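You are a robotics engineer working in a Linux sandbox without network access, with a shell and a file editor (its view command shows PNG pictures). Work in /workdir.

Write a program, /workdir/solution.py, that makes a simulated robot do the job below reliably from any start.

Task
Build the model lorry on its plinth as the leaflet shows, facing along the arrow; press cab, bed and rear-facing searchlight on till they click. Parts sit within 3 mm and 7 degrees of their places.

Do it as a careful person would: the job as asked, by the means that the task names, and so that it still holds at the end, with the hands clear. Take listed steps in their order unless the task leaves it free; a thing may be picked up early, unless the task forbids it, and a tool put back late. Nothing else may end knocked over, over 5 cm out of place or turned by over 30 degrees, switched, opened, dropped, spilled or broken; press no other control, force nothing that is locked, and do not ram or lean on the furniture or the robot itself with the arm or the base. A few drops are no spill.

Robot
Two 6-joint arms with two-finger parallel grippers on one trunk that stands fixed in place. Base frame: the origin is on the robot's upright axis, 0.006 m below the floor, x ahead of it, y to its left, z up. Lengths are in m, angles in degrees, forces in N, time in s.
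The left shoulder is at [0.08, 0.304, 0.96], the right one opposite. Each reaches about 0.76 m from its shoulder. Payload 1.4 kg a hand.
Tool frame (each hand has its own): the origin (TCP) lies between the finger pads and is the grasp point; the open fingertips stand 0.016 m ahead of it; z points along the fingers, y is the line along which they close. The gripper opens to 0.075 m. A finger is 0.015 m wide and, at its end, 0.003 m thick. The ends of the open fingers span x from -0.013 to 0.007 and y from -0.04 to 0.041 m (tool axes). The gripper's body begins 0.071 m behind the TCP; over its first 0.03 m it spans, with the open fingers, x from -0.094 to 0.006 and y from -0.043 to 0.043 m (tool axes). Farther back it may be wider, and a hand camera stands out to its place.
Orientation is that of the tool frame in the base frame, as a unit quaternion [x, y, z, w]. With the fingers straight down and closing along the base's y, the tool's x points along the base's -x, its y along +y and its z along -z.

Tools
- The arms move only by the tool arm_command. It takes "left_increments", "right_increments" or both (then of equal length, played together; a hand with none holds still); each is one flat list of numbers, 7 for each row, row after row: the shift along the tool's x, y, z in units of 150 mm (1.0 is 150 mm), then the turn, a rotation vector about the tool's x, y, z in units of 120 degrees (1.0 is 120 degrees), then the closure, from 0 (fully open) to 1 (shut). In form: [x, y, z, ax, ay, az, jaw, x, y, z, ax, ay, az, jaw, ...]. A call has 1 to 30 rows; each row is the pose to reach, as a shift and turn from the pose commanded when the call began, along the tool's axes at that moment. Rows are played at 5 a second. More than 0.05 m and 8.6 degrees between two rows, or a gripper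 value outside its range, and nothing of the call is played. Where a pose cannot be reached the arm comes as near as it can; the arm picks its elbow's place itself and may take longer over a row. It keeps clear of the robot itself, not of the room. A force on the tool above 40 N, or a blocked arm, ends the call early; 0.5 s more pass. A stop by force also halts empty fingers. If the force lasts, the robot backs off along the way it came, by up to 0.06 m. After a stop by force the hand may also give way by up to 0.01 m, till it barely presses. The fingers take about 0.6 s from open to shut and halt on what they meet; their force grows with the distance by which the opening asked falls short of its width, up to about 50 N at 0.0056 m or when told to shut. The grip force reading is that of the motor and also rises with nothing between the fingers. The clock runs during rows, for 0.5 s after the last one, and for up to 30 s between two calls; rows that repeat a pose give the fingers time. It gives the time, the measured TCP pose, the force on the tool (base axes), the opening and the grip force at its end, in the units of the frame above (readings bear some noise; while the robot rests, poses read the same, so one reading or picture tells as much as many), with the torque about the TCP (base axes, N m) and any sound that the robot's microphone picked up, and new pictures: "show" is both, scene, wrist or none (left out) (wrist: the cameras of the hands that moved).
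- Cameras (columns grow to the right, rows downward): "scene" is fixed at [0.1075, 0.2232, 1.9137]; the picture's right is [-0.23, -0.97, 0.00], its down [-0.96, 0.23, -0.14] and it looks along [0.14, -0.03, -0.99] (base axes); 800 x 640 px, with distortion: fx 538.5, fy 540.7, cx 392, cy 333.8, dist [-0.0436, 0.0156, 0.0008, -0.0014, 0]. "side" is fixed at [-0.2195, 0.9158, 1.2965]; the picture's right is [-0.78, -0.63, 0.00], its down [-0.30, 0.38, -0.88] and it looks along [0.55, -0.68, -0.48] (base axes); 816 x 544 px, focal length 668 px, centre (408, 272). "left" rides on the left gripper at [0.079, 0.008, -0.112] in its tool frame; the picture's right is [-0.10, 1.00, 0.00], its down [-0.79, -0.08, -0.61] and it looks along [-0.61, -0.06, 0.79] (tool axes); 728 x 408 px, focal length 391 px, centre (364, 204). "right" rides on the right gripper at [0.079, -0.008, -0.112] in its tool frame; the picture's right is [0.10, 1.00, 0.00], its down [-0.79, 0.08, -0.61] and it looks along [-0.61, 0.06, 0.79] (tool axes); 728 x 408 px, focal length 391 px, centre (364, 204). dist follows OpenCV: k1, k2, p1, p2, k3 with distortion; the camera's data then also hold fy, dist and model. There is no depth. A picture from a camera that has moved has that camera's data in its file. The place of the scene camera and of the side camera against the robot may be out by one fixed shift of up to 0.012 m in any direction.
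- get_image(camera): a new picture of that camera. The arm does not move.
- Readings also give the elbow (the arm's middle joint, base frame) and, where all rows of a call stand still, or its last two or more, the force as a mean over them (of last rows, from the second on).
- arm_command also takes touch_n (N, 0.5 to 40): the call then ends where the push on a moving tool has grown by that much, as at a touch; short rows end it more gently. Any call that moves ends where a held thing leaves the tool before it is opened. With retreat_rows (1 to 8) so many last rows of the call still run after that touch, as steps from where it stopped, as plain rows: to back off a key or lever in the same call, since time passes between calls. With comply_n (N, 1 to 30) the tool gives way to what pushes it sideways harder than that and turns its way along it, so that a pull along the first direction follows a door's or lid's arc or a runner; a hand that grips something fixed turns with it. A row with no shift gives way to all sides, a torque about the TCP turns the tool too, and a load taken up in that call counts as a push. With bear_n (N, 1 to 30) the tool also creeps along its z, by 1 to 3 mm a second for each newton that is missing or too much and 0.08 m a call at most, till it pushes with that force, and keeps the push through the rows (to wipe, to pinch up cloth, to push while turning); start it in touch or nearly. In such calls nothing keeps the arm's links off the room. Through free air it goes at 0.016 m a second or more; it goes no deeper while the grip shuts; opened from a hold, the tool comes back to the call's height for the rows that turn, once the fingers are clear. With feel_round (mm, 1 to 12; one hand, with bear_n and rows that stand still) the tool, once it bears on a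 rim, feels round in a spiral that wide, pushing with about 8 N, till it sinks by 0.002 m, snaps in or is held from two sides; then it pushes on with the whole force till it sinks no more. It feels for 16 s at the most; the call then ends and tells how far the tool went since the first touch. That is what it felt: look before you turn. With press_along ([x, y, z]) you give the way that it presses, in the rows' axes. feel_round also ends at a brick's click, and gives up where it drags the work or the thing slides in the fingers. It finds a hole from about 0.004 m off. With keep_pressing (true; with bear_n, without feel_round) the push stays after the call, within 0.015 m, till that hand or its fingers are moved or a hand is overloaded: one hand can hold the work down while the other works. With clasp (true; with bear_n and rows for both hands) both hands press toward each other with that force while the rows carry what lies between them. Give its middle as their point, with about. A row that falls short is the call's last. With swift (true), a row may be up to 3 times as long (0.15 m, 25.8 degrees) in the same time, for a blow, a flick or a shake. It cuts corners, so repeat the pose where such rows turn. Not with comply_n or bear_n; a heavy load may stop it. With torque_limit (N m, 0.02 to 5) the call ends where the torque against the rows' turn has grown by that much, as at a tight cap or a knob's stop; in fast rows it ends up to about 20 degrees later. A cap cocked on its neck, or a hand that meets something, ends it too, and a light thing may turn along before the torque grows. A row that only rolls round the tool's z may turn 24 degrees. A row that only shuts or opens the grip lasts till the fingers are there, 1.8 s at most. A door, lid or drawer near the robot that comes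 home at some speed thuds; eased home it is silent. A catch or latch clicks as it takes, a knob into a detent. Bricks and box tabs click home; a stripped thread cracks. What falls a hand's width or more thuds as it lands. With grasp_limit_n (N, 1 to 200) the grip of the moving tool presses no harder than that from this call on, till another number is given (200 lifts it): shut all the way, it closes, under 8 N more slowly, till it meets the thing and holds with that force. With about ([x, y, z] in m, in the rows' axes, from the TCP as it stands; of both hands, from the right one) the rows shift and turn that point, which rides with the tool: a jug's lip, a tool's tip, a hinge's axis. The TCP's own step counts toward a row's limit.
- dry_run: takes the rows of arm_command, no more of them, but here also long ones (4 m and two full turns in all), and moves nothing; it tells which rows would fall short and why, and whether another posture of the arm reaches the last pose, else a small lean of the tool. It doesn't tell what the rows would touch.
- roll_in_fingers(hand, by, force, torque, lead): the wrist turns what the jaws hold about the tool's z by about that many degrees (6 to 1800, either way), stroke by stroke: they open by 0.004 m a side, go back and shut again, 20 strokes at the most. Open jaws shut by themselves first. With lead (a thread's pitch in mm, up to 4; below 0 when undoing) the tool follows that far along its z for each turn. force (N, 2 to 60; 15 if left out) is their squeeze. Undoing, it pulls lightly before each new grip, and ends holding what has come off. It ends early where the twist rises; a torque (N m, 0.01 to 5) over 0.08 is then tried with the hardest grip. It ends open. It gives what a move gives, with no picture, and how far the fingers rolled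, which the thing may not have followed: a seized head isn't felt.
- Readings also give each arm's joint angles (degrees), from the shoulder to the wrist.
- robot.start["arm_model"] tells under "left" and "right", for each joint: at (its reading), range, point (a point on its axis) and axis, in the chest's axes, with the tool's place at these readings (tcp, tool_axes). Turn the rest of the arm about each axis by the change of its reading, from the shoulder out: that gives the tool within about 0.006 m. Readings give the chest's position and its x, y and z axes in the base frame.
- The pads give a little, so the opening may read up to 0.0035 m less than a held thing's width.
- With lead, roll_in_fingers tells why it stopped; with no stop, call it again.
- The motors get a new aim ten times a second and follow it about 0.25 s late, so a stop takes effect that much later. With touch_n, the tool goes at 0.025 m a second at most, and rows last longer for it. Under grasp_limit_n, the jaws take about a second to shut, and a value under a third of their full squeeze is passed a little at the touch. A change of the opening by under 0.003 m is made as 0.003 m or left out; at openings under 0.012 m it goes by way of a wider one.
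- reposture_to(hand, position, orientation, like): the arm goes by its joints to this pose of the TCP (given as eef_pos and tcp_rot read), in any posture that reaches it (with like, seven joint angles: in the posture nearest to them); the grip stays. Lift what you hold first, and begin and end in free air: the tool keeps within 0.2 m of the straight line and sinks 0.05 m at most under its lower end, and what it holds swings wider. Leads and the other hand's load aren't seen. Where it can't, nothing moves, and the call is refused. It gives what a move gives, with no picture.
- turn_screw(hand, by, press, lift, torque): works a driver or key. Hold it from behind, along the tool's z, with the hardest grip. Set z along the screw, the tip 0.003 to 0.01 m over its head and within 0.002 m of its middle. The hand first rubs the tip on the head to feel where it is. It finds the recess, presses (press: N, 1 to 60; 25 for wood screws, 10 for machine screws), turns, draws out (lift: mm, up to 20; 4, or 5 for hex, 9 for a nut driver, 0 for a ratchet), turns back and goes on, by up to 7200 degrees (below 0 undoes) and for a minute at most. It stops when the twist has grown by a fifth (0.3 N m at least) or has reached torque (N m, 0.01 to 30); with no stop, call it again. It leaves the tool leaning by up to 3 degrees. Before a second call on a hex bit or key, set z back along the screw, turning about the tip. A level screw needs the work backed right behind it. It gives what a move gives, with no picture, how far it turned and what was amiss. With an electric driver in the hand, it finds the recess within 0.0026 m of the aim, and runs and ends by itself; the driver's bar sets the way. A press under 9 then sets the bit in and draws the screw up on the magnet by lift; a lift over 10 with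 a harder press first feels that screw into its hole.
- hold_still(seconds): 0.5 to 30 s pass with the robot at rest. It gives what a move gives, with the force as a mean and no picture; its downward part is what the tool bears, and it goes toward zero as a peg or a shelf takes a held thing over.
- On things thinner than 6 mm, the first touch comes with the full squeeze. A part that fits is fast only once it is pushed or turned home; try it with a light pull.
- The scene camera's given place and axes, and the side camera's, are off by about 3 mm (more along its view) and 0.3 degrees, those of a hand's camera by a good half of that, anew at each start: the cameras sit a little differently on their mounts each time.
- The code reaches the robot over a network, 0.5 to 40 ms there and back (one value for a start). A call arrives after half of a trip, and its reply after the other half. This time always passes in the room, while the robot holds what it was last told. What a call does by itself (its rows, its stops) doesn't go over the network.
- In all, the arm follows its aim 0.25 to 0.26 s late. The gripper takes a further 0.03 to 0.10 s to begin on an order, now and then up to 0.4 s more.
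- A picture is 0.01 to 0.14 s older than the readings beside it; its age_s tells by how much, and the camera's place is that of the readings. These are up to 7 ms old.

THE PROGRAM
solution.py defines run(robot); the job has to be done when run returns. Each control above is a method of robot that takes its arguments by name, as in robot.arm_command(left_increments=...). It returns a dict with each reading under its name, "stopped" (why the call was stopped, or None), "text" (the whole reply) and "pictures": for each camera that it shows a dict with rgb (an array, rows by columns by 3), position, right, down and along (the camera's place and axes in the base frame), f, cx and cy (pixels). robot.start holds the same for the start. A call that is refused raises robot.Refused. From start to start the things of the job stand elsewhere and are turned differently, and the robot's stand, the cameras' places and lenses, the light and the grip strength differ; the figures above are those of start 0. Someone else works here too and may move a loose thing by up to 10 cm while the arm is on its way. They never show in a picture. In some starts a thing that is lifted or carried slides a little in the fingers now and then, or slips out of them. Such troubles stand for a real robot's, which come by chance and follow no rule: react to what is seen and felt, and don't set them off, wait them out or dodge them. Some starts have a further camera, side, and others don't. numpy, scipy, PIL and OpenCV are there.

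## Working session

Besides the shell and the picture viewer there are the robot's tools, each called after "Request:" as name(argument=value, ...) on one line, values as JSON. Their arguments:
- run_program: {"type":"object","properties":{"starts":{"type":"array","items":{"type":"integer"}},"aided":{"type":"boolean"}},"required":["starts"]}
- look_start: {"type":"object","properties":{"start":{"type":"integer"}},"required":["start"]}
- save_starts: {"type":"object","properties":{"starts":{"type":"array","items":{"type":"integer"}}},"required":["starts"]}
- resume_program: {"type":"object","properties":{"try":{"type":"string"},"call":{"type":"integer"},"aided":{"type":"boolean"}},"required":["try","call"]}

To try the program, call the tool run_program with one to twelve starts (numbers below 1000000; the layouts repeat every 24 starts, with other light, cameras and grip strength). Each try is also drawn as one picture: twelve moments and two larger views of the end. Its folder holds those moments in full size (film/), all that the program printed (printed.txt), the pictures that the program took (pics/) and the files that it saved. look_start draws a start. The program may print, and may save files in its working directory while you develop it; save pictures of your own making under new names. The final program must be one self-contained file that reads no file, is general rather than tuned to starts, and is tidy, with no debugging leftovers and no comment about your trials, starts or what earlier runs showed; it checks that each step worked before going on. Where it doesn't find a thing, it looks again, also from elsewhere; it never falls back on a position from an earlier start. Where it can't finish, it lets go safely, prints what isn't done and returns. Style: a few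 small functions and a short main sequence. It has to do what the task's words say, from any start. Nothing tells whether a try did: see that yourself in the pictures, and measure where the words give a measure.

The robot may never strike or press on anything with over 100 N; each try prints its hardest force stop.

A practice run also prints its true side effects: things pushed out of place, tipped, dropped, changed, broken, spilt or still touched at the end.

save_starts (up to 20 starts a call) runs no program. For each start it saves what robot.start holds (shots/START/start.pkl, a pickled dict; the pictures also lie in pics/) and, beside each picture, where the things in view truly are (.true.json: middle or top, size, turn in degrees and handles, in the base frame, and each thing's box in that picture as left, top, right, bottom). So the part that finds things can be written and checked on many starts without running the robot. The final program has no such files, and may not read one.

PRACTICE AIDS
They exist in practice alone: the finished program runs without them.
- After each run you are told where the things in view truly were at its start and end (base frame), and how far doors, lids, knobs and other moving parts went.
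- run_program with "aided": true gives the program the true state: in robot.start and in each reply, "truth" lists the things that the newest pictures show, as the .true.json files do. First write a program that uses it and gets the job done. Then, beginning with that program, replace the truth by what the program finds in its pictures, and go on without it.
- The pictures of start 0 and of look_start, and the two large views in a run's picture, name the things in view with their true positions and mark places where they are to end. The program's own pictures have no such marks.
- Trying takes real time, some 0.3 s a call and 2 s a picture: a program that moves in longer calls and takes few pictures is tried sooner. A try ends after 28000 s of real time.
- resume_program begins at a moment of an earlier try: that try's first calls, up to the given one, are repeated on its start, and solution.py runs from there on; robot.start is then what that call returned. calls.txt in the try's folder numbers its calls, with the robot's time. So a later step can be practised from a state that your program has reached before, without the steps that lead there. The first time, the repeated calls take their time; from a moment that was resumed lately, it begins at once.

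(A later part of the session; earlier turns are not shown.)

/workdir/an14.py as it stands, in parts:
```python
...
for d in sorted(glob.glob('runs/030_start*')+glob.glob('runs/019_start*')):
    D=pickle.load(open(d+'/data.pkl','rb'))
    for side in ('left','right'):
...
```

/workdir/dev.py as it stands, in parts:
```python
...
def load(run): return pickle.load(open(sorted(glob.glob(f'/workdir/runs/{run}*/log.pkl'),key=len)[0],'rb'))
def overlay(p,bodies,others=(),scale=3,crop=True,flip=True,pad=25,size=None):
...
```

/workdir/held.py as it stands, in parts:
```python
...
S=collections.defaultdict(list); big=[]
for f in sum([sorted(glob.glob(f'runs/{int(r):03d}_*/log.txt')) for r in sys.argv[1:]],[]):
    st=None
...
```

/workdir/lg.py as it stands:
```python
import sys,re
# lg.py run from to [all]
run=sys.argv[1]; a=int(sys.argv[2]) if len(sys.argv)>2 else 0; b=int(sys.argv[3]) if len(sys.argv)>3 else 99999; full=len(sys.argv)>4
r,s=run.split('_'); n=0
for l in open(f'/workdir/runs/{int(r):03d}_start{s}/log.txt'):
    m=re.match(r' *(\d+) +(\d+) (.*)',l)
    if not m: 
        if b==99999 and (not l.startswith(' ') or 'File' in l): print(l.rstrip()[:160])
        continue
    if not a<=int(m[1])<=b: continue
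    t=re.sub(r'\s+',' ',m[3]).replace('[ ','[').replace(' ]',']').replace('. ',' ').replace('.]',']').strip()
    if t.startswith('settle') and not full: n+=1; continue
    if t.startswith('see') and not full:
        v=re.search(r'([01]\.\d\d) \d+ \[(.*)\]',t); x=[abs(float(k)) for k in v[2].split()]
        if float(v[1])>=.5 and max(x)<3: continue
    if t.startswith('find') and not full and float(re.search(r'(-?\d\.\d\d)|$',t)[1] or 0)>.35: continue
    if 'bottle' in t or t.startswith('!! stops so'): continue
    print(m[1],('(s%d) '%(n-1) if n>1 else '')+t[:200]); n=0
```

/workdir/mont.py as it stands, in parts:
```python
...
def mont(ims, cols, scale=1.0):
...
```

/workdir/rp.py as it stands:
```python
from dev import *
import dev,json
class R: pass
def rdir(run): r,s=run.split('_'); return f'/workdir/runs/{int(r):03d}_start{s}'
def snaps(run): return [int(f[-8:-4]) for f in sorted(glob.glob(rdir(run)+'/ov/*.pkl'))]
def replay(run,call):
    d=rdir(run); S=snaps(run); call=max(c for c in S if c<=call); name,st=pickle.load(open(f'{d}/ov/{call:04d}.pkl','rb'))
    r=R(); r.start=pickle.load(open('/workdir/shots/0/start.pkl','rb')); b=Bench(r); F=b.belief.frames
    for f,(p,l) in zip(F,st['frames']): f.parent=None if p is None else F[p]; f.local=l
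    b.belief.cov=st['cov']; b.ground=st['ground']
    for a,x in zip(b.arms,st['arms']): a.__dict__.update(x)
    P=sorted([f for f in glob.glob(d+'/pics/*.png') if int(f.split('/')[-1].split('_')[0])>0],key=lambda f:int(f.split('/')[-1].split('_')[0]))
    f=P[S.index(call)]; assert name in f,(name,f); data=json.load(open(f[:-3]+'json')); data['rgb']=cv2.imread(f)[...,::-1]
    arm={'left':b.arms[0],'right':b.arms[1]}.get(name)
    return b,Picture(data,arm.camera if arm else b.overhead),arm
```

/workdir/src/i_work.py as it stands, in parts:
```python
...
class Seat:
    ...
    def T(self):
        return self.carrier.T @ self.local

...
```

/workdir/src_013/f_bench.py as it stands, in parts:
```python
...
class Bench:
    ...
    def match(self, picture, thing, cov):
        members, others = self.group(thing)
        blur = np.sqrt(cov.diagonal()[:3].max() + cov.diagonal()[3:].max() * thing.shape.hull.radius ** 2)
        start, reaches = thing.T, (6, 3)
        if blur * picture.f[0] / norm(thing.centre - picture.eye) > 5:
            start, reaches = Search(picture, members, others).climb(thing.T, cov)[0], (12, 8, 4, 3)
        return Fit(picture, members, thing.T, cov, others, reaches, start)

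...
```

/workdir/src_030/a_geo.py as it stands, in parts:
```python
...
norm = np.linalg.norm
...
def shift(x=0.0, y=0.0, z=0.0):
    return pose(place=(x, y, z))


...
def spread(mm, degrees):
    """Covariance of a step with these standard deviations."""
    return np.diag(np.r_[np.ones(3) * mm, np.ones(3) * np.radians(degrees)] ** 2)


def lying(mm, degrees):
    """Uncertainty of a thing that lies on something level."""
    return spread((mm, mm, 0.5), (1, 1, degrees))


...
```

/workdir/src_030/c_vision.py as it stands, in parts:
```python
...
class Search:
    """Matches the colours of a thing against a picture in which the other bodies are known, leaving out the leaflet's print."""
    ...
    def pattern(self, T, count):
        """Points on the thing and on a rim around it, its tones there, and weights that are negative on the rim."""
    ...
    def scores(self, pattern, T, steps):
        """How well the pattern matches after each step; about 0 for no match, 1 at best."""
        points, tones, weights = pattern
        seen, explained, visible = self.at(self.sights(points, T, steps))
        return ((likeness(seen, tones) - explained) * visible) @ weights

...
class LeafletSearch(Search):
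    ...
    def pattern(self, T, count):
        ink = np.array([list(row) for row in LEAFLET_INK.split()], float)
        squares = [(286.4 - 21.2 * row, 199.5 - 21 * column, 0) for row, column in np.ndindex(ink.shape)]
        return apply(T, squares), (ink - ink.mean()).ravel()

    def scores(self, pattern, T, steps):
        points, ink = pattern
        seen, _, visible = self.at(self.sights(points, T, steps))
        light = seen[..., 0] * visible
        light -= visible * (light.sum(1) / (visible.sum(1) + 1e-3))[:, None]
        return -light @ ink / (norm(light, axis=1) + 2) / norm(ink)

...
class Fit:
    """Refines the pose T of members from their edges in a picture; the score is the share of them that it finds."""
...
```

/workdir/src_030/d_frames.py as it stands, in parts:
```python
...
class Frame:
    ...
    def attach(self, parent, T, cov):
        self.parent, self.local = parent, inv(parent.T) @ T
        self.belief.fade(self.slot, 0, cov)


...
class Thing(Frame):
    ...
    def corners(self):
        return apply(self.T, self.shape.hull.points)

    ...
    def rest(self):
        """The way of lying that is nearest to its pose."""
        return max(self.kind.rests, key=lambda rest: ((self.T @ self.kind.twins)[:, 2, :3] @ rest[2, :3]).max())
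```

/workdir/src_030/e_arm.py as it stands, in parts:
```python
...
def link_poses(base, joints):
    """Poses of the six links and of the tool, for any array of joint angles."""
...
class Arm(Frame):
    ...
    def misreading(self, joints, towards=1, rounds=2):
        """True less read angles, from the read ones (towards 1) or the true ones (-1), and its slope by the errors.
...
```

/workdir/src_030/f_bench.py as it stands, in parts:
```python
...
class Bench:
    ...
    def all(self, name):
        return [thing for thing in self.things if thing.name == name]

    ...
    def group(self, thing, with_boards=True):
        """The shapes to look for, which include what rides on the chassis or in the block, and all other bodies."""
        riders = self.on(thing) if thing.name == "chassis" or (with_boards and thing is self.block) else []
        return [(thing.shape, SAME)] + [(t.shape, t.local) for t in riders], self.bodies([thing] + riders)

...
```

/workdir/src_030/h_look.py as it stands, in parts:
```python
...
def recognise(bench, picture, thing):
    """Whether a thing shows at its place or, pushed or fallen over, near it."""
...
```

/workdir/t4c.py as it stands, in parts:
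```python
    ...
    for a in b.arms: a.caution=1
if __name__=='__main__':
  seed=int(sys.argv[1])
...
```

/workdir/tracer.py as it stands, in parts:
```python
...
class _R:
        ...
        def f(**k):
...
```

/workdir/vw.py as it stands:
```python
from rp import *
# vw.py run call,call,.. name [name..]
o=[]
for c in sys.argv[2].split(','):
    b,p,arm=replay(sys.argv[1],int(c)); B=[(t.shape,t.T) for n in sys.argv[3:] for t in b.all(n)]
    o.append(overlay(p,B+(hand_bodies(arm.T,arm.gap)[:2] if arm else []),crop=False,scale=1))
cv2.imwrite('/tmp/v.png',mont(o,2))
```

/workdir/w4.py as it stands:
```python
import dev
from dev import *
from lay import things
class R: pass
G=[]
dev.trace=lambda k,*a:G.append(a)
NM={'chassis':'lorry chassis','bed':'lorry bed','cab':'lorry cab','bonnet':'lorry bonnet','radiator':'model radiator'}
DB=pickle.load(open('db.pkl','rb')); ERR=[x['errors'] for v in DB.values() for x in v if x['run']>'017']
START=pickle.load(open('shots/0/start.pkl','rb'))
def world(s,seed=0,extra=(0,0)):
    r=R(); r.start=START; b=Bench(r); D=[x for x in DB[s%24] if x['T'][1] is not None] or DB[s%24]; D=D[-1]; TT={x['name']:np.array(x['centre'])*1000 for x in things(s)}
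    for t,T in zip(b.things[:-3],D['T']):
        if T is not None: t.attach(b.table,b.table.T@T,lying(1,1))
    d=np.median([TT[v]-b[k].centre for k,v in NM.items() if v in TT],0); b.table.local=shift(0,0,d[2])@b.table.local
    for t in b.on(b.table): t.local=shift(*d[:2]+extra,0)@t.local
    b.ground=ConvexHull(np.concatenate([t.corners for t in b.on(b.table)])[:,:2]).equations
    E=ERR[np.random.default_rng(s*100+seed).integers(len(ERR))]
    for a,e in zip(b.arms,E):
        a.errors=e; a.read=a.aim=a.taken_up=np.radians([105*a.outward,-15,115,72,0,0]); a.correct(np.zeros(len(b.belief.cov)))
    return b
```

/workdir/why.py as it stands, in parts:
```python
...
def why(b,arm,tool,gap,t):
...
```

View /tmp/v.png

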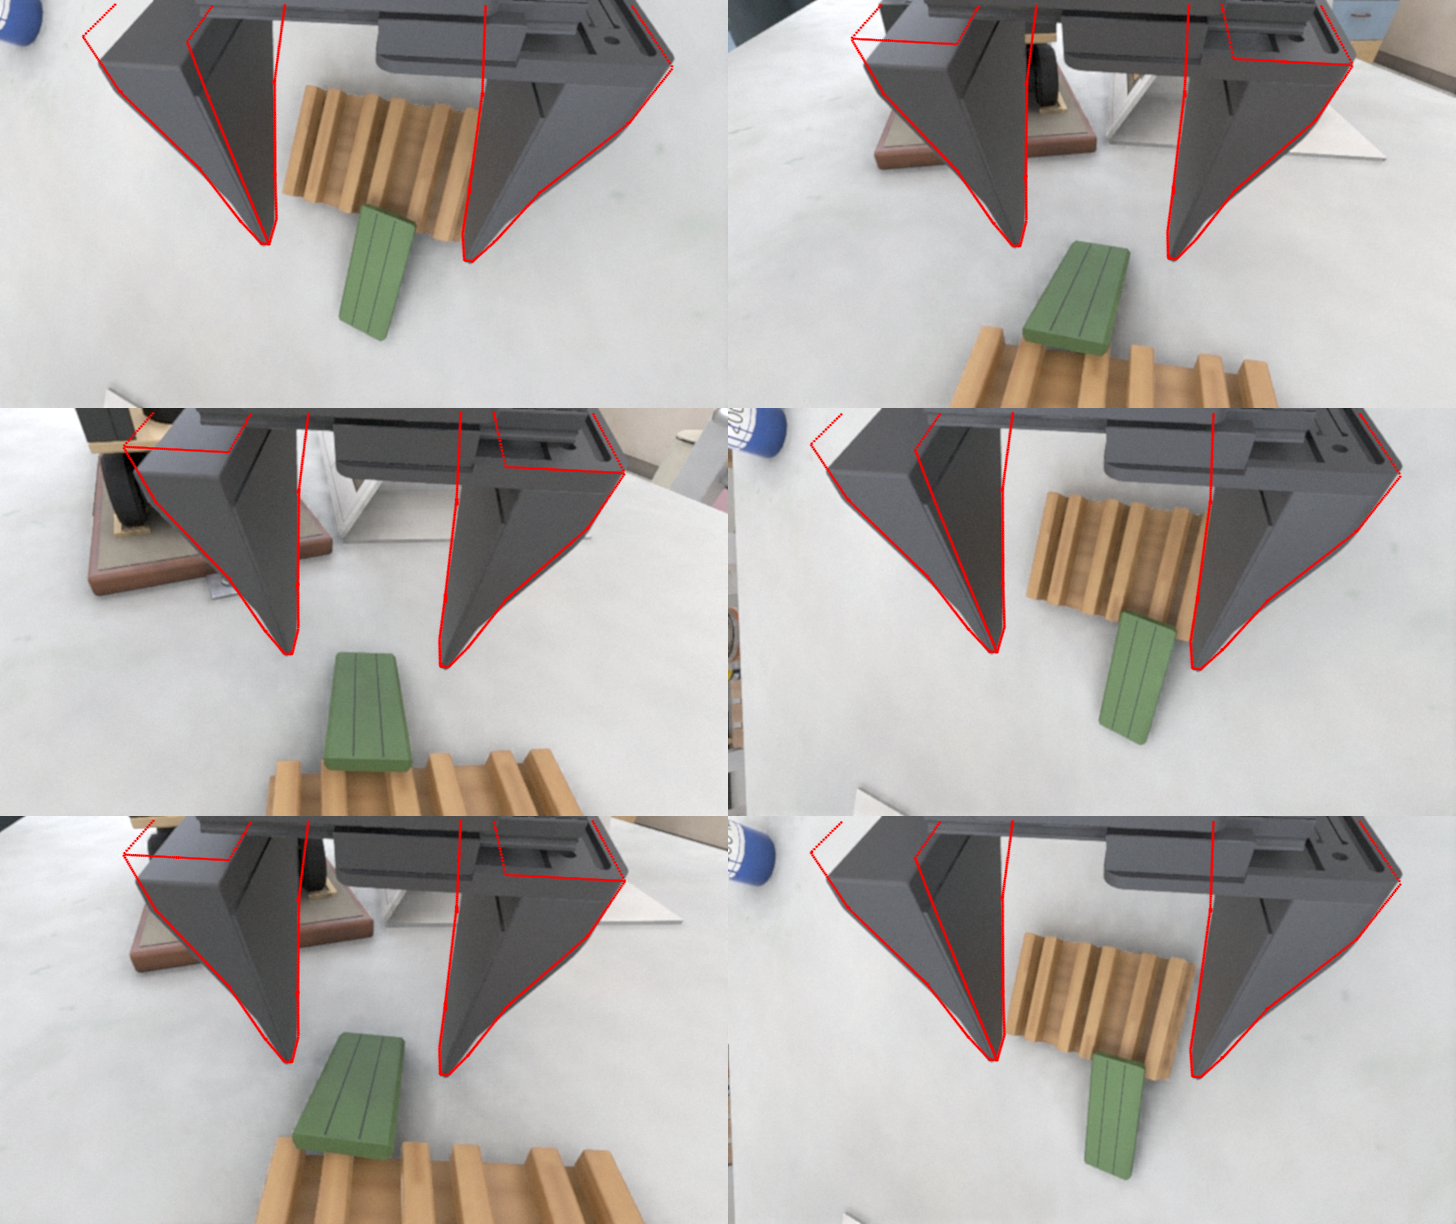

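```bash
cd /workdir && cat src/c_vision.py; cat dev.py
```

```text
# ---------------------------------------------------------------- seeing

class Picture:
    """An image with the table scaled to white, and the pose T of its camera."""

    def __init__(self, data, frame=None):
        axes = np.array([data["right"], data["down"], data["along"]]).T
        self.given, self.frame = pose(Rotation.from_matrix(axes).as_matrix(), 1000 * np.array(data["position"])), frame
        self.f = np.array([data["f"], data.get("fy", data["f"])])
        self.centre = np.array([data["cx"], data["cy"]]) - 0.5
        self.dist = np.array(data.get("dist", np.zeros(5)), float)
        rgb = np.asarray(data["rgb"], np.float32)
        few = cv2.blur(rgb, (5, 5))[::6, ::6].reshape(-1, 3)
        pale = few[few.min(1) >= 0.86 * few.max(1)]
        pale = pale[np.argsort(pale.sum(1))] if len(pale) > 100 else few[np.argsort(few.sum(1))]
        pale = pale[pale.sum(1) >= 0.75 * pale[int(0.93 * len(pale))].sum()]
        self.rgb = rgb / np.maximum(np.median(pale, 0), 1)

    @property
    def T(self):
        return self.frame.T if self.frame else self.given

    @property
    def eye(self):
        return self.T[:3, 3]

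    def taken_from(self, T):
        """The same camera at another pose."""
        other = copy.copy(self)
        other.given, other.frame = T, None
        return other

    def distort(self, p):
        k1, k2, p1, p2, k3 = self.dist
        x, y, r2 = p[..., 0], p[..., 1], (p * p).sum(-1)
        gain = 1 + r2 * (k1 + r2 * (k2 + r2 * k3))
        return np.stack([x * gain + 2 * p1 * x * y + p2 * (r2 + 2 * x * x),
                         y * gain + 2 * p2 * x * y + p1 * (r2 + 2 * y * y)], -1)

    def project(self, points):
        p = apply(inv(self.T), points)
        p = p[..., :2] / np.maximum(p[..., 2:], 1)
        return (self.distort(p) if self.dist.any() else p) * self.f + self.centre

    def rays(self, pixels):
        p = seen = (np.asarray(pixels, float) - self.centre) / self.f
        for _ in range(4 * self.dist.any()):
            p = p + seen - self.distort(p)
        rays = np.concatenate([p, np.ones_like(p[..., :1])], -1) @ self.T[:3, :3].T
        return rays / norm(rays, axis=-1, keepdims=True)

    def on_level(self, pixels, z):
        rays = self.rays(pixels)
        return self.eye + rays * (z - self.eye[2]) / np.minimum(rays[..., 2:], -1e-3)

    def inside(self, pixels, margin=4):
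        return ((pixels > margin) & (pixels < np.array(self.rgb.shape[1::-1]) - 1 - margin)).all(-1)

    def sample(self, pixels):
        return cv2.remap(self.rgb, pixels.astype(np.float32), None, cv2.INTER_CUBIC, borderMode=cv2.BORDER_REPLICATE)


def tone(rgb):
    """Brightness and two hues, scaled so that one material varies by about 1 in each."""
    r, g, b = np.moveaxis(np.log(np.maximum(rgb, 0) + 0.1), -1, 0)
    return np.stack([(r + g + b) / 0.9, (r - g) / 0.09, (r + g - 2 * b) / 0.28], -1).astype(np.float32)


def likeness(a, b):
    d = (a - b) ** 2
    return 16 / (4 + d[..., 0] + d[..., 1] + d[..., 2]) ** 2


class Search:
    """Matches the colours of a thing against a picture in which the other bodies are known, leaving out the leaflet's print."""

    def __init__(self, picture, members, others):
        self.picture, self.members, self.others = picture, members, others
        self.size = members[0][0].hull.radius
        self.step, self.yaws = self.spacing()
        height, width = picture.rgb.shape[:2]
        grid = np.stack(np.meshgrid(np.arange(1.5, width, 4), np.arange(1.5, height, 4)), -1)
        depth, colour, which = cast(others, picture.eye, picture.rays(grid).reshape(-1, 3))
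        depth[np.isin(which, [k for k, (shape, _) in enumerate(others) if shape is LEAFLET.shape])] = 0
        known = np.c_[tone(colour), np.minimum(depth, 1e4)].reshape(*grid.shape[:2], 4).astype(np.float32)
        known = cv2.resize(known, (width, height), interpolation=cv2.INTER_NEAREST)
        tones = tone(cv2.blur(picture.rgb, (3, 3)))
        self.layers = tones, likeness(tones, known[..., :3]), known[..., 3].copy()

    def spacing(self):
        """The distance between the places to try, and the turns to try at each."""
        return max(5, self.size / 14), np.linspace(0, 360, int(max(18, self.size / 4)), endpoint=False)

    def sight(self, points):
        """Column, row and distance of points."""
        return np.r_[self.picture.project(points).T, [norm(points - self.picture.eye, axis=1)]]

    def at(self, sights):
        """The tones seen there, how well the known bodies explain them, and whether the view is free."""
        u, v, distance = sights.astype(np.float32)
        seen, explained, depth = (cv2.remap(layer, u, v, cv2.INTER_NEAREST) for layer in self.layers)
        return seen, explained, depth > distance

    def pattern(self, T, count):
        """Points on the thing and on a rim around it, its tones there, and weights that are negative on the rim."""
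        bodies, eye = [(shape, T @ local) for shape, local in self.members], self.picture.eye
        corners = np.concatenate([apply(B, shape.hull.points) for shape, B in bodies]) - eye
        ahead = corners.mean(0) / norm(corners.mean(0))
        flat = corners / (corners @ ahead)[:, None] - ahead
        axes = np.linalg.svd(flat - flat.mean(0), full_matrices=False)[2][:2]
        low, high = (flat @ axes.T).min(0), (flat @ axes.T).max(0)
        step = np.sqrt(np.prod(high - low) / count)
        rim = max(1.5, 0.14 * np.sqrt(count))
        grid = np.stack(np.meshgrid(*[np.arange(a - rim * step, b + rim * step, step) for a, b in zip(low, high)]), -1)
        grid += np.random.default_rng(0).uniform(-0.35, 0.35, grid.shape) * step
        rays = (ahead + grid @ axes).reshape(-1, 3)
        rays /= norm(rays, axis=1)[:, None]
        depth, colour, which = cast(bodies, eye, rays)
        away, nearest = distance_transform_edt(which.reshape(grid.shape[:2]) < 0, return_indices=True)
        keep = away.ravel() <= rim
        nearest, on = np.ravel_multi_index(tuple(nearest), away.shape).ravel()[keep], which[keep] >= 0
        tones = tone(colour[nearest])
        contrast = 1.05 - likeness(tones, tone(TABLE))
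        return eye + rays[keep] * depth[nearest, None], tones, np.where(on, 0.6 / contrast[on].sum(), -0.4 / contrast[~on].sum())

    def sights(self, points, T, steps):
        points = np.r_[points, T[None, :3, 3]]
        here = self.sight(points)
        slide = np.stack([self.sight(points + axis) - here for axis in (X, Y, Z)], -1)
        motion = np.dstack([slide, np.cross(points - T[:3, 3], slide), here[..., None]])
        motion = (motion[:, :-1] - motion[:, -1:]).transpose(0, 2, 1)
        return np.c_[steps, np.ones(len(steps))] @ motion + self.sight(T[:3, 3] + steps[:, :3])[..., None]

    def scores(self, pattern, T, steps):
        """How well the pattern matches after each step; about 0 for no match, 1 at best."""
        points, tones, weights = pattern
        seen, explained, visible = self.at(self.sights(points, T, steps))
        return ((likeness(seen, tones) - explained) * visible) @ weights

    def polish(self, T):
        fit = Fit(self.picture, self.members, T, lying(2, 4), self.others)
        return fit.T, (0.4 + 0.6 * fit.score) * self.scores(self.pattern(fit.T, 900), fit.T, np.zeros((1, 6)))[0]

    def climb(self, T, cov, tries=500):
        """The best pose within the uncertainty, and its score."""
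        pattern, random = self.pattern(T, 260), np.random.default_rng(0)
        root = np.linalg.cholesky(cov + 1e-10 * np.eye(6)).T
        best = np.zeros((1, 6))
        for width in (1.2, 0.5, 0.25, 0.1):
            trials = np.r_[best, best[random.integers(len(best), size=tries)] + width * random.normal(size=(tries, 6))]
            scores = self.scores(pattern, T, trials @ root)
            order = np.argsort(0.002 * (trials ** 2).sum(1) - scores)
            best = trials[order[:8]]
        return nudged(T, best[0] @ root), scores[order[0]]

    def sweep(self, rest, spots, count):
        """The likeliest poses of a thing that lies as `rest` on one of the spots, turned any way."""
        tile = 0.45 * norm(spots.mean(0) - self.picture.eye)
        tiles = np.unique(((spots - spots.mean(0)) / tile).round(), axis=0, return_inverse=True)[1].ravel()
        found = []
        for some, yaw in itertools.product((spots[tiles == k] for k in range(tiles.max() + 1)), self.yaws):
            T = shift(*some.mean(0)) @ turn(Z, yaw) @ rest
            scores = self.scores(self.pattern(T, max(70, self.size)), T, np.c_[some - some.mean(0), 0 * some])
            found += [(scores[k], yaw, some[k]) for k in np.argsort(-scores)[:12] if scores[k] > 0.05]
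        kept = []
        for _, yaw, spot in sorted(found, key=lambda f: -f[0]):
            same_place = [abs((yaw - a + 180) % 360 - 180) for a, s in kept if norm(spot - s) < self.size]
            if len(same_place) < 5 and min(same_place, default=180) > 50:
                kept.append((yaw, spot))
            if len(kept) == count:
                break
        return [shift(*spot) @ turn(Z, yaw) @ rest for yaw, spot in kept]


class LeafletSearch(Search):
    """Matches the leaflet by how dark its print is in each square of the page."""

    def spacing(self):
        return 10, range(-45, 46, 3)

    def pattern(self, T, count):
        ink = np.array([list(row) for row in LEAFLET_INK.split()], float)
        squares = [(286.4 - 21.2 * row, 199.5 - 21 * column, 0) for row, column in np.ndindex(ink.shape)]
        return apply(T, squares), (ink - ink.mean()).ravel()

    def scores(self, pattern, T, steps):
        points, ink = pattern
        seen, _, visible = self.at(self.sights(points, T, steps))
        light = seen[..., 0] * visible
        light -= visible * (light.sum(1) / (visible.sum(1) + 1e-3))[:, None]
        return -light @ ink / (norm(light, axis=1) + 2) / norm(ink)

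    def polish(self, T):
        T, score = self.climb(T, lying(4, 2), 100)
        return T, score ** 2


def outline(picture, bodies, others, most=700):
    """Points on the bodies' visible edges, the normals in the picture and the colours on either side."""
    edges = []
    for shape, T in bodies:
        front = shape.sides @ np.r_[apply(inv(T), picture.eye), 1] > 0
        sharp = (shape.sides[:, 0, :3] * shape.sides[:, 1, :3]).sum(1) < 0.5
        edges.append(apply(T, shape.edges[(front[:, 0] != front[:, 1]) | (front[:, 0] & sharp)]))
    edges = np.concatenate(edges)
    ends = edges - picture.eye
    ends /= norm(ends, axis=2, keepdims=True)
    run = np.r_[0, np.cumsum(norm(ends[:, 1] - ends[:, 0], axis=1) * picture.f[0] + 1e-9)]
    at = np.interp(np.arange(0.5, run[-1], max(1.5, run[-1] / most / 3)), run, np.arange(len(run)))
    along = np.diff(edges[at.astype(int)], axis=1)[:, 0]
    points = edges[at.astype(int), 0] + along * (at % 1)[:, None]
    pixels = picture.project(points)
    keep = picture.inside(pixels)
    reach = norm(points[keep] - picture.eye, axis=1)
    keep[keep] = cast(bodies + others, picture.eye, (points[keep] - picture.eye) / reach[:, None])[0] > reach - 0.4
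    points, pixels, along = points[keep], pixels[keep], along[keep]
    tangent = picture.project(points + 0.1 * along / norm(along, axis=1)[:, None]) - pixels
    normal = tangent[:, ::-1] * (1, -1) / (norm(tangent, axis=1)[:, None] + 1e-12)
    beside = np.concatenate([pixels - 1.2 * normal, pixels + 1.2 * normal])
    colours = cast(bodies + others, picture.eye, picture.rays(beside))[1].reshape(2, -1, 3)
    keep = norm(tone(colours[0]) - tone(colours[1]), axis=1) > 0.7
    return points[keep], normal[keep], colours[:, keep]


def edge_scores(picture, pixels, normal, colours, reach):
    """How well each place along the normals matches the expected edge, and the exact offsets of the peaks."""
    steps = np.arange(-reach - 2, reach + 3)
    line = pixels[:, None] + steps[:, None] * normal[:, None]
    aside = (normal[:, ::-1] * (1, -1))[:, None]
    seen = sum(picture.sample(line + k * aside) for k in (-1, 0, 1)) / 3
    colours = colours * np.clip(np.median(seen.mean((1, 2)) / colours.mean((0, 2))), 0.55, 1.1)
    change = colours[1] - colours[0]
    size = norm(change, axis=1)[:, None]
    slope = np.einsum("nkc,nc->nk", seen[:, 2:] - seen[:, :-2], change / size)
    a, b, c = slope[:, :-2], slope[:, 1:-1], slope[:, 2:]
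    tones = tone(seen)
    match = [0.15 + 0.85 * likeness(t, tone(k)[:, None]) for t, k in zip((tones[:, :-4], tones[:, 4:]), colours)]
    score = np.clip((b - 0.015) / (0.35 * size + 0.03), 0, 1) * match[0] * match[1] * ((b >= a) & (b > c))
    return score, steps[2:-2] + np.clip((c - a) / np.maximum(2 * (2 * b - a - c), 1e-6), -0.5, 0.5)


class Edges:
    """The edges of rigidly joined (shape, pose in T) members that a camera sees, and how a step of T moves them."""

    def __init__(self, picture, members, T, others, most=700):
        self.points, self.normal, self.colours = outline(picture, [(s, T @ local) for s, local in members], list(others), most)
        self.pixels = picture.project(self.points)
        slide = np.stack([((picture.project(self.points + 0.1 * axis) - self.pixels) * self.normal).sum(1) * 10 for axis in (X, Y, Z)], 1)
        self.motion = np.c_[slide, np.cross(self.points - T[:3, 3], slide)]
        self.worth = np.clip((norm(tone(self.colours[0]) - tone(self.colours[1]), axis=1) - 0.7) / 2, 0.1, 1)


class Fit:
    """Refines the pose T of members from their edges in a picture; the score is the share of them that it finds."""
    TRIALS = np.random.default_rng(1).normal(size=(1500, 6)) * np.linspace(0, 1.6, 1500)[:, None] ** 0.5

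    def __init__(self, picture, members, guess, cov, others):
        self.T, self.cov, self.score, self.count = guess, cov, 0.0, 0
        self.info, self.prior = np.zeros((6, 6)), np.linalg.inv(cov)
        for _ in range(4):
            edges = Edges(picture, members, self.T, others)
            J, strayed = edges.motion, between(guess, self.T)
            if len(J) < 12:
                self.score = 0.0
                return
            reach = int(np.clip(4 * np.sqrt(np.percentile(((J @ cov) * J).sum(1), 90)) + 2, 3, 45))
            score, offset = edge_scores(picture, edges.pixels, edges.normal, edges.colours, reach)
            some = slice(None, None, len(J) // 250 + 1)
            step = self.explore(J[some], score[some], edges.worth[some], strayed) if reach > 4 else np.zeros(6)
            step = self.descend(J, score, offset, edges.worth, step, strayed)
            if np.mean((J @ step) ** 2) < 0.64:
                break

    def explore(self, J, score, worth, strayed):
        """The best of many trial steps, each drawn toward the edges near it."""
        reach, rows, prior = score.shape[1] // 2 + 8, np.arange(len(J)), 0.001 * self.prior
        score = np.pad(np.minimum(2 * score, 1), ((0, 0), (8, 8))).astype(np.float32)
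        places, squares = np.arange(-reach, reach + 1, dtype=np.float32), (J[:, :, None] * J[:, None]).reshape(-1, 36)

        def index(steps):
            return rows, np.clip(np.rint(steps @ J.T).astype(int) + reach, 0, 2 * reach)

        def ranked(steps):
            return steps[np.argsort((((steps + strayed) @ prior) * (steps + strayed)).sum(1) - votes[index(steps)].sum(1))]

        best, settled = np.zeros(6), 0
        for widest in (max(reach / 5 - 1.5, 1.5), 1.5):
            steps = best + self.TRIALS @ np.linalg.cholesky(np.linalg.inv(self.prior + settled)).T
            for width in np.geomspace(widest, 1, 4):
                kernel, spring = np.exp(-0.5 * ((places - places[:, None]) / width) ** 2), 2 * width ** 2 * prior
                votes = score @ kernel + 1e-6
                votes, target = np.minimum(votes, 1) * worth[:, None] / worth.sum(), (score * places) @ kernel / votes
                steps = ranked(steps)[:40]
                for _ in range(2):
                    at = index(steps)
                    pull = (votes[at] * target[at]) @ J - spring @ strayed
                    steps = np.linalg.solve((votes[at] @ squares).reshape(-1, 6, 6) + spring, pull[..., None])[..., 0]
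            best = ranked(np.r_[steps, [best]])[0]
            settled = 2 * (votes[index(best)] @ squares).reshape(6, 6)
        return best

    def descend(self, J, score, offset, worth, step, strayed):
        rows = np.arange(len(J))
        for width in np.geomspace(1.6, 0.8, 6):
            miss = offset - (J @ step)[:, None]
            vote = score / (1 + (miss / width) ** 2) ** 2
            best = vote.argmax(1)
            weight = vote[rows, best] * min(1, 100 / len(J))
            self.info = (J.T * weight) @ J
            self.cov = np.linalg.inv(self.info + self.prior)
            step = self.cov @ ((J.T * weight) @ offset[rows, best] - self.prior @ strayed)
        self.T, self.count = nudged(self.T, step), worth.sum()
        self.score = np.average(np.minimum(3 * (score / (1 + (miss / 1.2) ** 4)).max(1), 1), weights=worth)
        return step


import os
os.environ['OPENBLAS_NUM_THREADS']='1'
import glob,pickle,sys,time
from mont import mont
for f in sorted(glob.glob('/workdir/src/[a-y]_*.py')): exec(compile(open(f).read(),f,'exec'))
np.set_printoptions(precision=2,suppress=True,linewidth=170)
def load(run): return pickle.load(open(sorted(glob.glob(f'/workdir/runs/{run}*/log.pkl'),key=len)[0],'rb'))
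def overlay(p,bodies,others=(),scale=3,crop=True,flip=True,pad=25,size=None):
    pts,n,c=outline(p,list(bodies),list(others),most=1500); uv=p.project(pts)
    H,W=p.rgb.shape[:2]
    if crop and len(uv): x0,y0=np.maximum(uv.min(0)-pad,0).astype(int); x1,y1=np.minimum(uv.max(0)+pad,[W,H]).astype(int)
    else: x0,y0,x1,y1=0,0,W,H
    if size: scale=min(size[0]/(x1-x0),size[1]/(y1-y0))
    im=cv2.resize(np.clip(np.maximum(p.rgb[y0:y1,x0:x1,::-1],0)**.8*215,0,255).astype(np.uint8),None,fx=scale,fy=scale,interpolation=cv2.INTER_CUBIC)
    for u,v in (uv-[x0,y0]+.5)*scale-.5: cv2.circle(im,(int(round(u*8)),int(round(v*8))),5,(0,0,255),-1,cv2.LINE_AA,3)
    return im[::-1,::-1].copy() if flip else im

def trace(*a): pass
```

```bash
cd /workdir && cat > t24.py <<'EOF'
from rp import *
import re
from multiprocessing import Pool
cases=[]
for d in sorted(glob.glob('runs/031_*')):
    s=d.split('start')[1]; armed=None; last=None
    for l in open(d+'/log.txt'):
        m=re.match(r' *(\d+) +\d+ PLAN ([a-z ]+) \d',l)
        if m: last=m[2]
        if 'DROPPED' in l: armed=last
        m=re.match(r' *(\d+) +\d+ +find [lr] ([a-z ]+) (-?\d\.\d\d)',l)
        if m and armed==m[2] and float(m[3])>0.15: cases.append((f'31_{s}',int(m[1]),m[2],np.array(re.findall(r'\[(.*?)\]',l)[0].split(),float))); armed=None
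def go(c):
    run,call,name,at=c; b,p,arm=replay(run,call); t=min(b.all(name),key=lambda t:norm(t.T[:3,3]-at)); t.astray=True
    if norm(t.T[:3,3]-at)>60: t.attach(b.table,shift(*at-t.T[:3,3])@t.T,lying(5,5))
    t0=time.time(); ok=recognise(b,p,t); dt=time.time()-t0
    S=Search(p,*b.group(t)); f=Fit(p,S.members,t.T,spread(.3,.3),S.others); col=S.scores(S.pattern(t.T,900),t.T,np.zeros((1,6)))[0]
    off=np.degrees(np.arccos(((t.T@t.kind.twins)[:,2,:3]@t.rest[2,:3]).max().clip(-1,1)))
    im=overlay(p,[(t.shape,t.T)],size=(240,200)); cv2.putText(im,'%s %d'%(run,call),(2,14),0,.5,(255,0,0),2)
    return '%s %4d %-13s %s fit %.2f col %.2f tilt %2.0f low %5.1f  %.0fs'%(run,call,name,ok,f.score,col,off,t.corners[:,2].min()-b.table.T[2,3],dt),im
if __name__=='__main__':
    R=Pool(os.cpu_count()).map(go,cases,1)
    for r in R: print(r[0])
    cv2.imwrite('/tmp/v.png',mont([r[1] for r in R],7))
EOF
nproc; time python3 t24.py
```

```text
2
31_53  180 axle          True fit 0.97 col 0.70 tilt  0 low  -0.4  1s
31_53  356 radiator      False fit 0.18 col 0.34 tilt 35 low   9.2  28s
31_53  508 bed           True fit 0.67 col 0.52 tilt  6 low  -2.1  4s
31_53  652 side board    True fit 0.68 col 0.37 tilt  9 low   2.1  1s
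31_56  140 axle          True fit 0.88 col 0.53 tilt  9 low  -0.9  1s
31_56  386 radiator      True fit 0.64 col 0.41 tilt 32 low   5.0  21s
31_56  533 bed           True fit 0.78 col 0.57 tilt 24 low  -1.5  4s
31_56  687 side board    True fit 0.74 col 0.62 tilt  1 low  16.2  1s
31_56  861 tail board    True fit 0.97 col 0.71 tilt  1 low  -0.6  1s
31_57  184 axle          True fit 0.96 col 0.70 tilt  1 low   0.1  1s
31_57  284 axle          True fit 0.89 col 0.57 tilt 10 low   0.7  1s
31_57  635 bed           True fit 0.81 col 0.65 tilt  0 low  -0.7  3s
31_57  825 side board    True fit 0.97 col 0.67 tilt  1 low   0.4  1s
31_57 1032 tail board    True fit 1.00 col 0.71 tilt  1 low  -0.3  1s
31_58  199 axle          True fit 0.92 col 0.63 tilt  0 low  -0.2  1s
31_58  273 chassis       True fit 0.68 col 0.54 tilt  8 low  -0.7  2s
31_58  421 bonnet        True fit 0.82 col 0.47 tilt 13 low  55.2  2s
31_58 1191 tail board    True fit 0.78 col 0.60 tilt  1 low  13.7  1s
31_58 1298 searchlight   False fit 0.04 col -0.09 tilt  1 low   0.3  25s
31_60  401 cab           True fit 0.59 col 0.42 tilt  0 low  -0.5  2s
31_60  542 bed           True fit 0.74 col 0.61 tilt  0 low  -0.9  3s
31_60  632 spare wheel   True fit 0.66 col 0.62 tilt 11 low  71.0  1s
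31_60  748 side board    True fit 0.98 col 0.71 tilt  1 low  -0.1  1s
31_60 1037 searchlight   True fit 0.49 col 0.39 tilt  1 low   0.7  3s
31_61  109 axle          True fit 0.89 col 0.62 tilt  9 low  -0.9  1s
31_61  181 axle          True fit 0.80 col 0.65 tilt 10 low  -1.6  1s
31_61  697 bed           True fit 0.70 col 0.57 tilt  3 low  -1.3  4s
31_61  938 side board    True fit 0.90 col 0.68 tilt  1 low  -0.1  1s
31_61 1040 tail board    True fit 0.95 col 0.71 tilt  2 low  -0.5  1s
31_62   89 axle          True fit 0.91 col 0.70 tilt  0 low  -0.3  1s
31_62  208 axle          True fit 0.94 col 0.55 tilt  0 low  -0.9  1s
31_62  597 bed           True fit 0.89 col 0.61 tilt  0 low   0.2  3s
31_62  873 side board    True fit 0.77 col 0.55 tilt  1 low   8.4  1s
31_62  968 tail board    True fit 0.53 col 0.54 tilt  1 low  -0.3  1s
real	1m5.478s
user	2m3.121s
sys	0m0.419s
```

View /tmp/v.png

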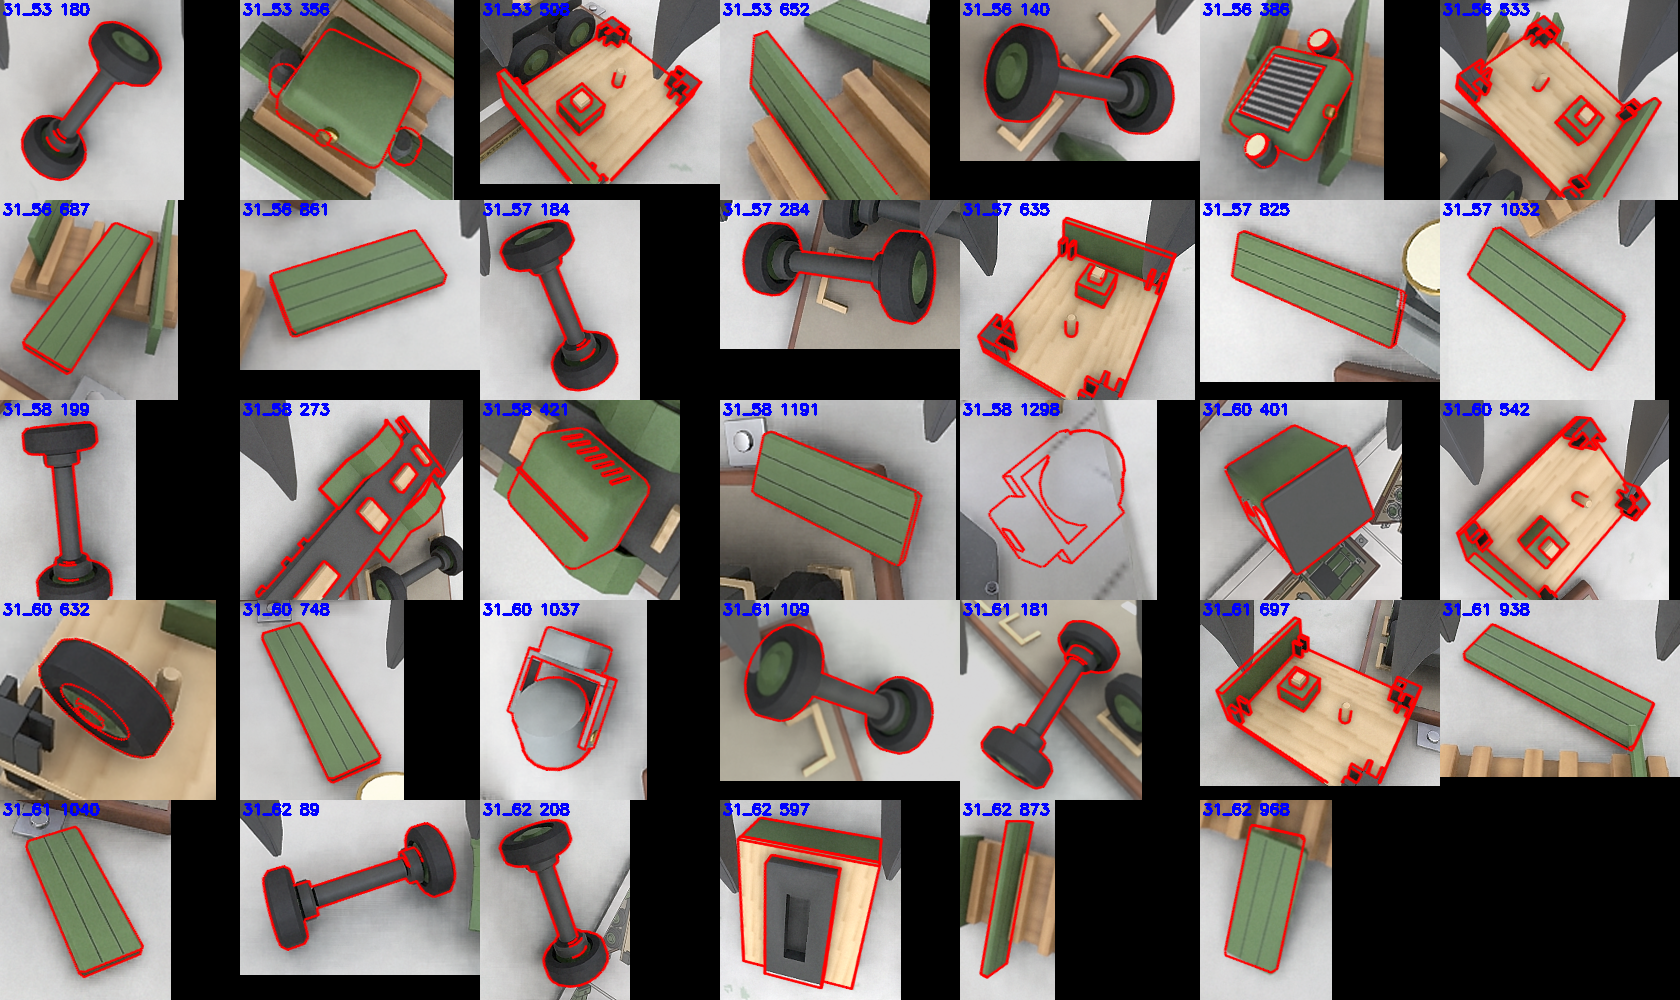

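```bash
cd /workdir && python3 lg.py 31_60 1036 1085 all | cut -c1-170; python3 vw.py 31_60 1056,1060,1066,1072 searchlight
```

```text
1037 find r searchlight 0.23 0.22 0.21 [553.3 -283.4 760.2] [1 -0 0.3]
1037 see r searchlight 0.48 209 [5.7 -1.8 -0.4 -0.8 1.4 7.5]
1037 TROUBLE no way to bring the searchlight to its place
1042 see r chassis 0.77 567 [0.7 -0.6 0.5 0 -0 0]
1042 see r bonnet 0.76 503 [0.1 -0.2 0.1 0 -0 0]
1042 see r chassis 0.77 571 [-0 0.1 0 0 -0 0]
1042 see r radiator 0.70 239 [0 0 -0 -0 0 -0]
1042 see r bed 0.80 410 [0.1 -0.1 -0.1 0 -0 0]
1042 see r spare wheel 0.67 122 [0 0.1 -0.1 -0.1 0.1 0]
1042 see r bed 0.81 410 [0.1 -0.2 -0 0 -0 -0]
1042 see r side board 0.80 61 [0 0 0.1 -0 0 0]
1042 see r bed 0.80 410 [0.1 -0.1 -0.1 0 -0 -0]
1042 see r side board 0.76 138 [-0.1 -0 -0 -0 -0 -0]
1042 see r bed 0.80 410 [0.1 -0.1 -0 0 -0 -0]
1042 see r tail board 0.66 78 [-0 0 -0 0 -0 0]
1047 find r searchlight 0.36 0.28 0.26 [560.5 -285.1 759.1] [1 -0 0.3]
1047 see r searchlight 0.46 229 [0.1 -0.2 -0.3 -0.2 0.3 -0.2]
1047 PLAN searchlight 39.0 [('r', 42, 60), ('r', 42, 8)]
1050 see r searchlight 0.54 305 [0.6 0.1 -0.3 -0.4 0.1 -0.3]
1050 settle [-1.1 -0.2 -0.4 0.3 -0.1 -0.3]
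1051 settle [0.7 1.6 0.5 -0.3 0.1 -0.1]
1052 settle [1 1.4 0.5 -0.2 0.2 -0]
1053 settle [0.4 0.8 0.4 -0.1 0.1 -0]
1054 see r searchlight 0.49 310 [-0 0.2 -0.3 -0.2 0.1 -0]
1055 settle [0.7 0.7 1.4 0 0.1 -0]
1056 settle [-0.7 -0.9 -1.3 0.1 -0.1 -0]
1057 settle [0.4 0.6 0.8 0 0.1 -0]
1058 see r searchlight 0.42 404 [0.1 -0.1 -0.5 -0 0 0]
1058 settle [0.6 0.6 1.1 -0 0.1 -0]
1059 settle [0.5 1.4 1.2 -0.1 0 -0]
1060 settle [0.7 1.7 0.9 -0.2 0.1 -0]
1061 settle [-0 0.2 0.3 0 -0 -0]
1063 gripped 41.5 42 [2.3 1.5 1.7 0.1 0.1 -0.2]
1065 see r searchlight 0.51 410 [0.7 1.7 1.7 -0.2 0.2 -0]
1069 see r searchlight 0.41 590 [0.1 -0 0.1 -0.2 -0.1 0]
1070 !! stopped in row 15 (right hand): the force on the tool passed its limit at 41 N (the readings are from after the stop); the commanded pose is now the measured one
1070 TROUBLE the right arm was stopped: stopped in row 15 (right hand): the force on the tool passed its limit at 41 N (the readings are from after the stop); the command
1075 TROUBLE no place to put the searchlight down
1080 TROUBLE no place to put the searchlight down
1085 TROUBLE no place to put the searchlight down
```

View /tmp/v.png

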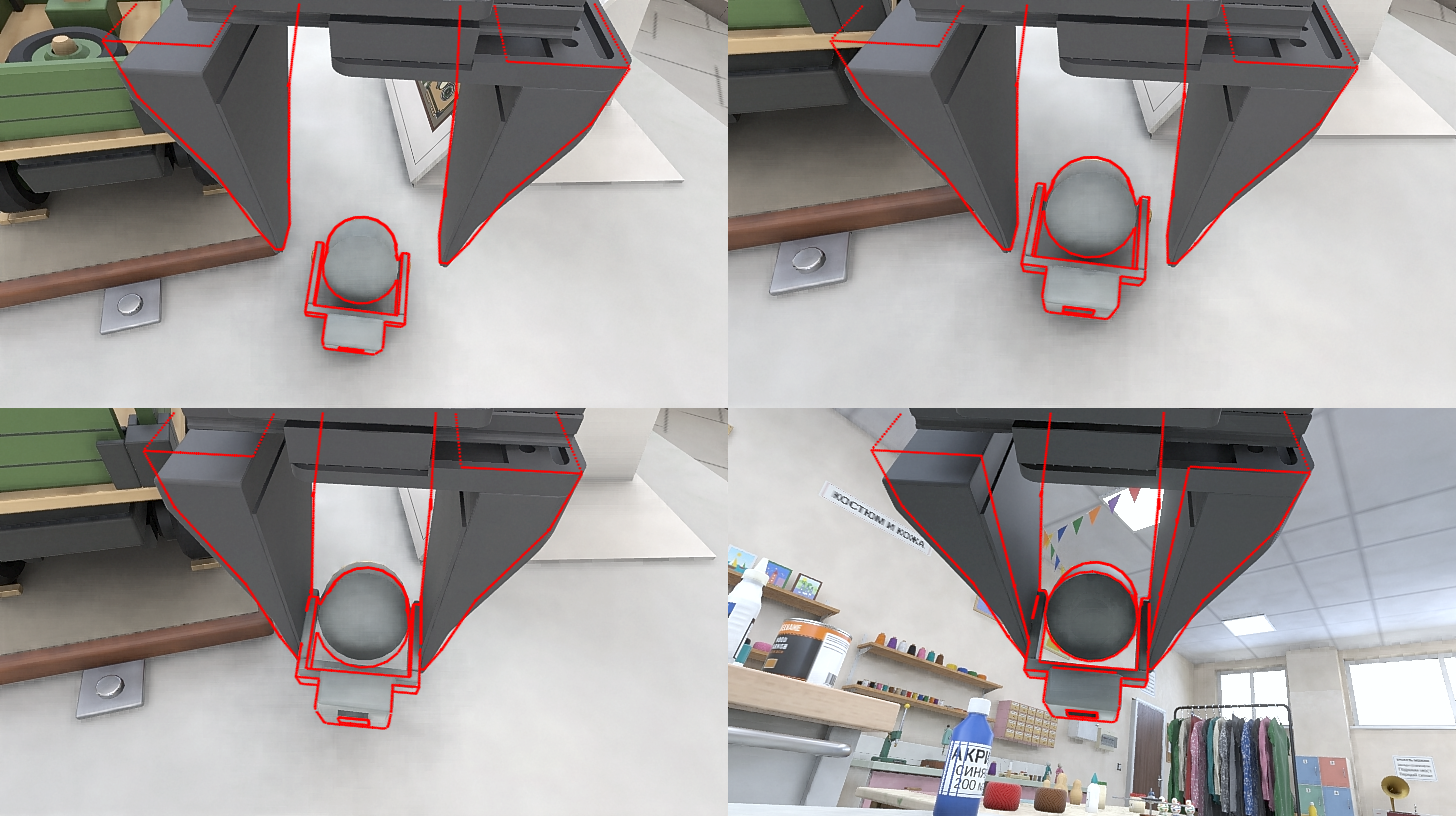

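```bash
cd /workdir && cat > /tmp/x.py <<'EOF'
from rp import *
from why import why
b,p,arm=replay('31_60',1069)
print('tool',arm.T.round(2),'joints',np.degrees(arm.joints),'table',b.table.T[2,3])
M=[m for m in pickle.load(open(rdir('31_60')+'/data.pkl','rb')) if isinstance(m[0],int) and 1066<=m[0]<=1080]
for m in M:
    j=m[2]+arm.misreading(m[2])[0]; T=link_poses(arm.base,j)[-1]
    print(m[0],np.degrees(m[2]).round(1),np.degrees(m[3]-m[2]).round(1),m[4].round(1),T[:3,3].round(),why(b,arm,T,42,b['searchlight']))
EOF
python3 - < /tmp/x.py
```

```text
tool [[  -0.13    0.86    0.48  460.86]
 [   0.19    0.5    -0.84 -351.94]
 [  -0.97   -0.02   -0.23  847.41]
 [   0.      0.      0.      1.  ]] joints [ 13.85  28.91 133.37 -31.98  69.38  37.14] table 747.7804289841168
1066 [ 10.2  50.7  69.5  37.5  22.7 -24.2] [ 0.2 -2.2  1.1 -1.1  1.   0.7] [ 9.4  2.5 -1.3 -0.   0.1  0.1] [ 577. -289.  837.] 15.0:0:axle 15.0:0:axle 15.0:0:axle
1067 [ 12.7  30.8 111.1  -3.8  52.3  14.8] [ 0.1 -2.   1.  -1.2  1.   1.1] [ 5.5  1.5 -2.6  0.   0.2  0.1] [ 522. -324.  865.] 15.0:0:axle 15.0:0:axle 15.0:0:axle
1068 [ 13.7  28.2 135.  -34.6  67.8  36.5] [ 0.  -0.5  0.4 -1.3  0.5  0.1] [ 1.7  1.2 -1.4  0.   0.1  0. ] [ 461. -351.  848.] 13.6:3:plinth 15.0:0:axle 15.0:0:axle
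1070 [ 15.3  36.7 133.5 -46.7  69.2  26.1] [0. 0. 0. 0. 0. 0.] [-2.   1.2  5.4  0.8  0.8  0.2] [ 470. -342.  824.] -6.6:3:table 8.9:3:plinth 15.0:0:axle
1071 [101.8 -16.8 116.6  73.8  -2.2  -1.7] [-0.2 -0.3 -0.1 -0.1  0.1 -0. ] [-0.5  2.5  1.8  0.  -0.  -0. ] [  28. -131.  986.] 15.0:0:axle 15.0:0:axle 15.0:0:axle
1072 [101.6 -16.  109.1  81.8  -2.2  -2. ] [-0.3 -1.2 -0.5 -0.1  0.1 -0. ] [0.1 1.8 0.  0.  0.  0.1] [  30. -136. 1017.] 15.0:0:axle 15.0:0:axle 15.0:0:axle
1073 [ 15.3  36.6 133.5 -46.7  69.2  26. ] [-0.1 -0.3  0.4 -0.2 -0.   0.1] [1.8 2.  2.5 0.6 0.6 0. ] [ 470. -342.  824.] -6.2:3:table 8.8:3:plinth 15.0:0:axle
1074 [ 14.9  30.  134.4 -40.8  69.1  26.8] [ 0.1 -0.4 -0.3  0.4 -0.  -0.8] [ 0.4  0.5 -0.3 -0.  -0.  -0.1] [ 467. -346.  852.] 15.0:3:plinth 15.0:0:axle 15.0:0:axle
1075 [101.7 -17.3 116.6  74.1  -2.3  -1.6] [-0.5  0.1 -0.6 -0.8  0.  -0.4] [ 0.  -0.4  0.1 -0.   0.   0. ] [  28. -133.  987.] 15.0:0:axle 15.0:0:axle 15.0:0:axle
1076 [101.9 -17.3 116.6  74.3  -2.2  -1.7] [-0.2 -0.3 -0.  -0.2  0.1  0. ] [ 1.2  0.7  0.7  0.  -0.   0. ] [  28. -133.  987.] 15.0:0:axle 15.0:0:axle 15.0:0:axle
1077 [101.5 -16.5 108.   83.4  -2.3  -2.1] [-0.1 -1.  -0.7 -0.2  0.2  0.1] [ 1.7  0.7 -0.9  0.   0.   0. ] [  30. -139. 1023.] 15.0:0:axle 15.0:0:axle 15.0:0:axle
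1078 [ 14.8  30.  135.  -40.6  69.1  27.3] [-0.1 -0.4 -0.2 -0.5 -0.  -0.5] [ 3.3  1.5 -0.4 -0.   0.  -0. ] [ 463. -347.  849.] 15.0:0:axle 15.0:0:axle 15.0:0:axle
1079 [ 14.8  24.5 134.9 -34.4  69.1  28.2] [-0.  -0.3  0.  -0.6  0.  -1. ] [ 1.5  0.4 -0.2 -0.  -0.  -0. ] [ 461. -347.  873.] 15.0:0:axle 15.0:0:axle 15.0:0:axle
1080 [101.6 -17.3 116.5  74.3  -2.4  -1.6] [-0.4  0.1 -0.5 -1.   0.1 -0.4] [-1.6 -1.4  1.1 -0.1 -0.  -0. ] [  28. -133.  988.] 15.0:0:axle 15.0:0:axle 15.0:0:axle
```

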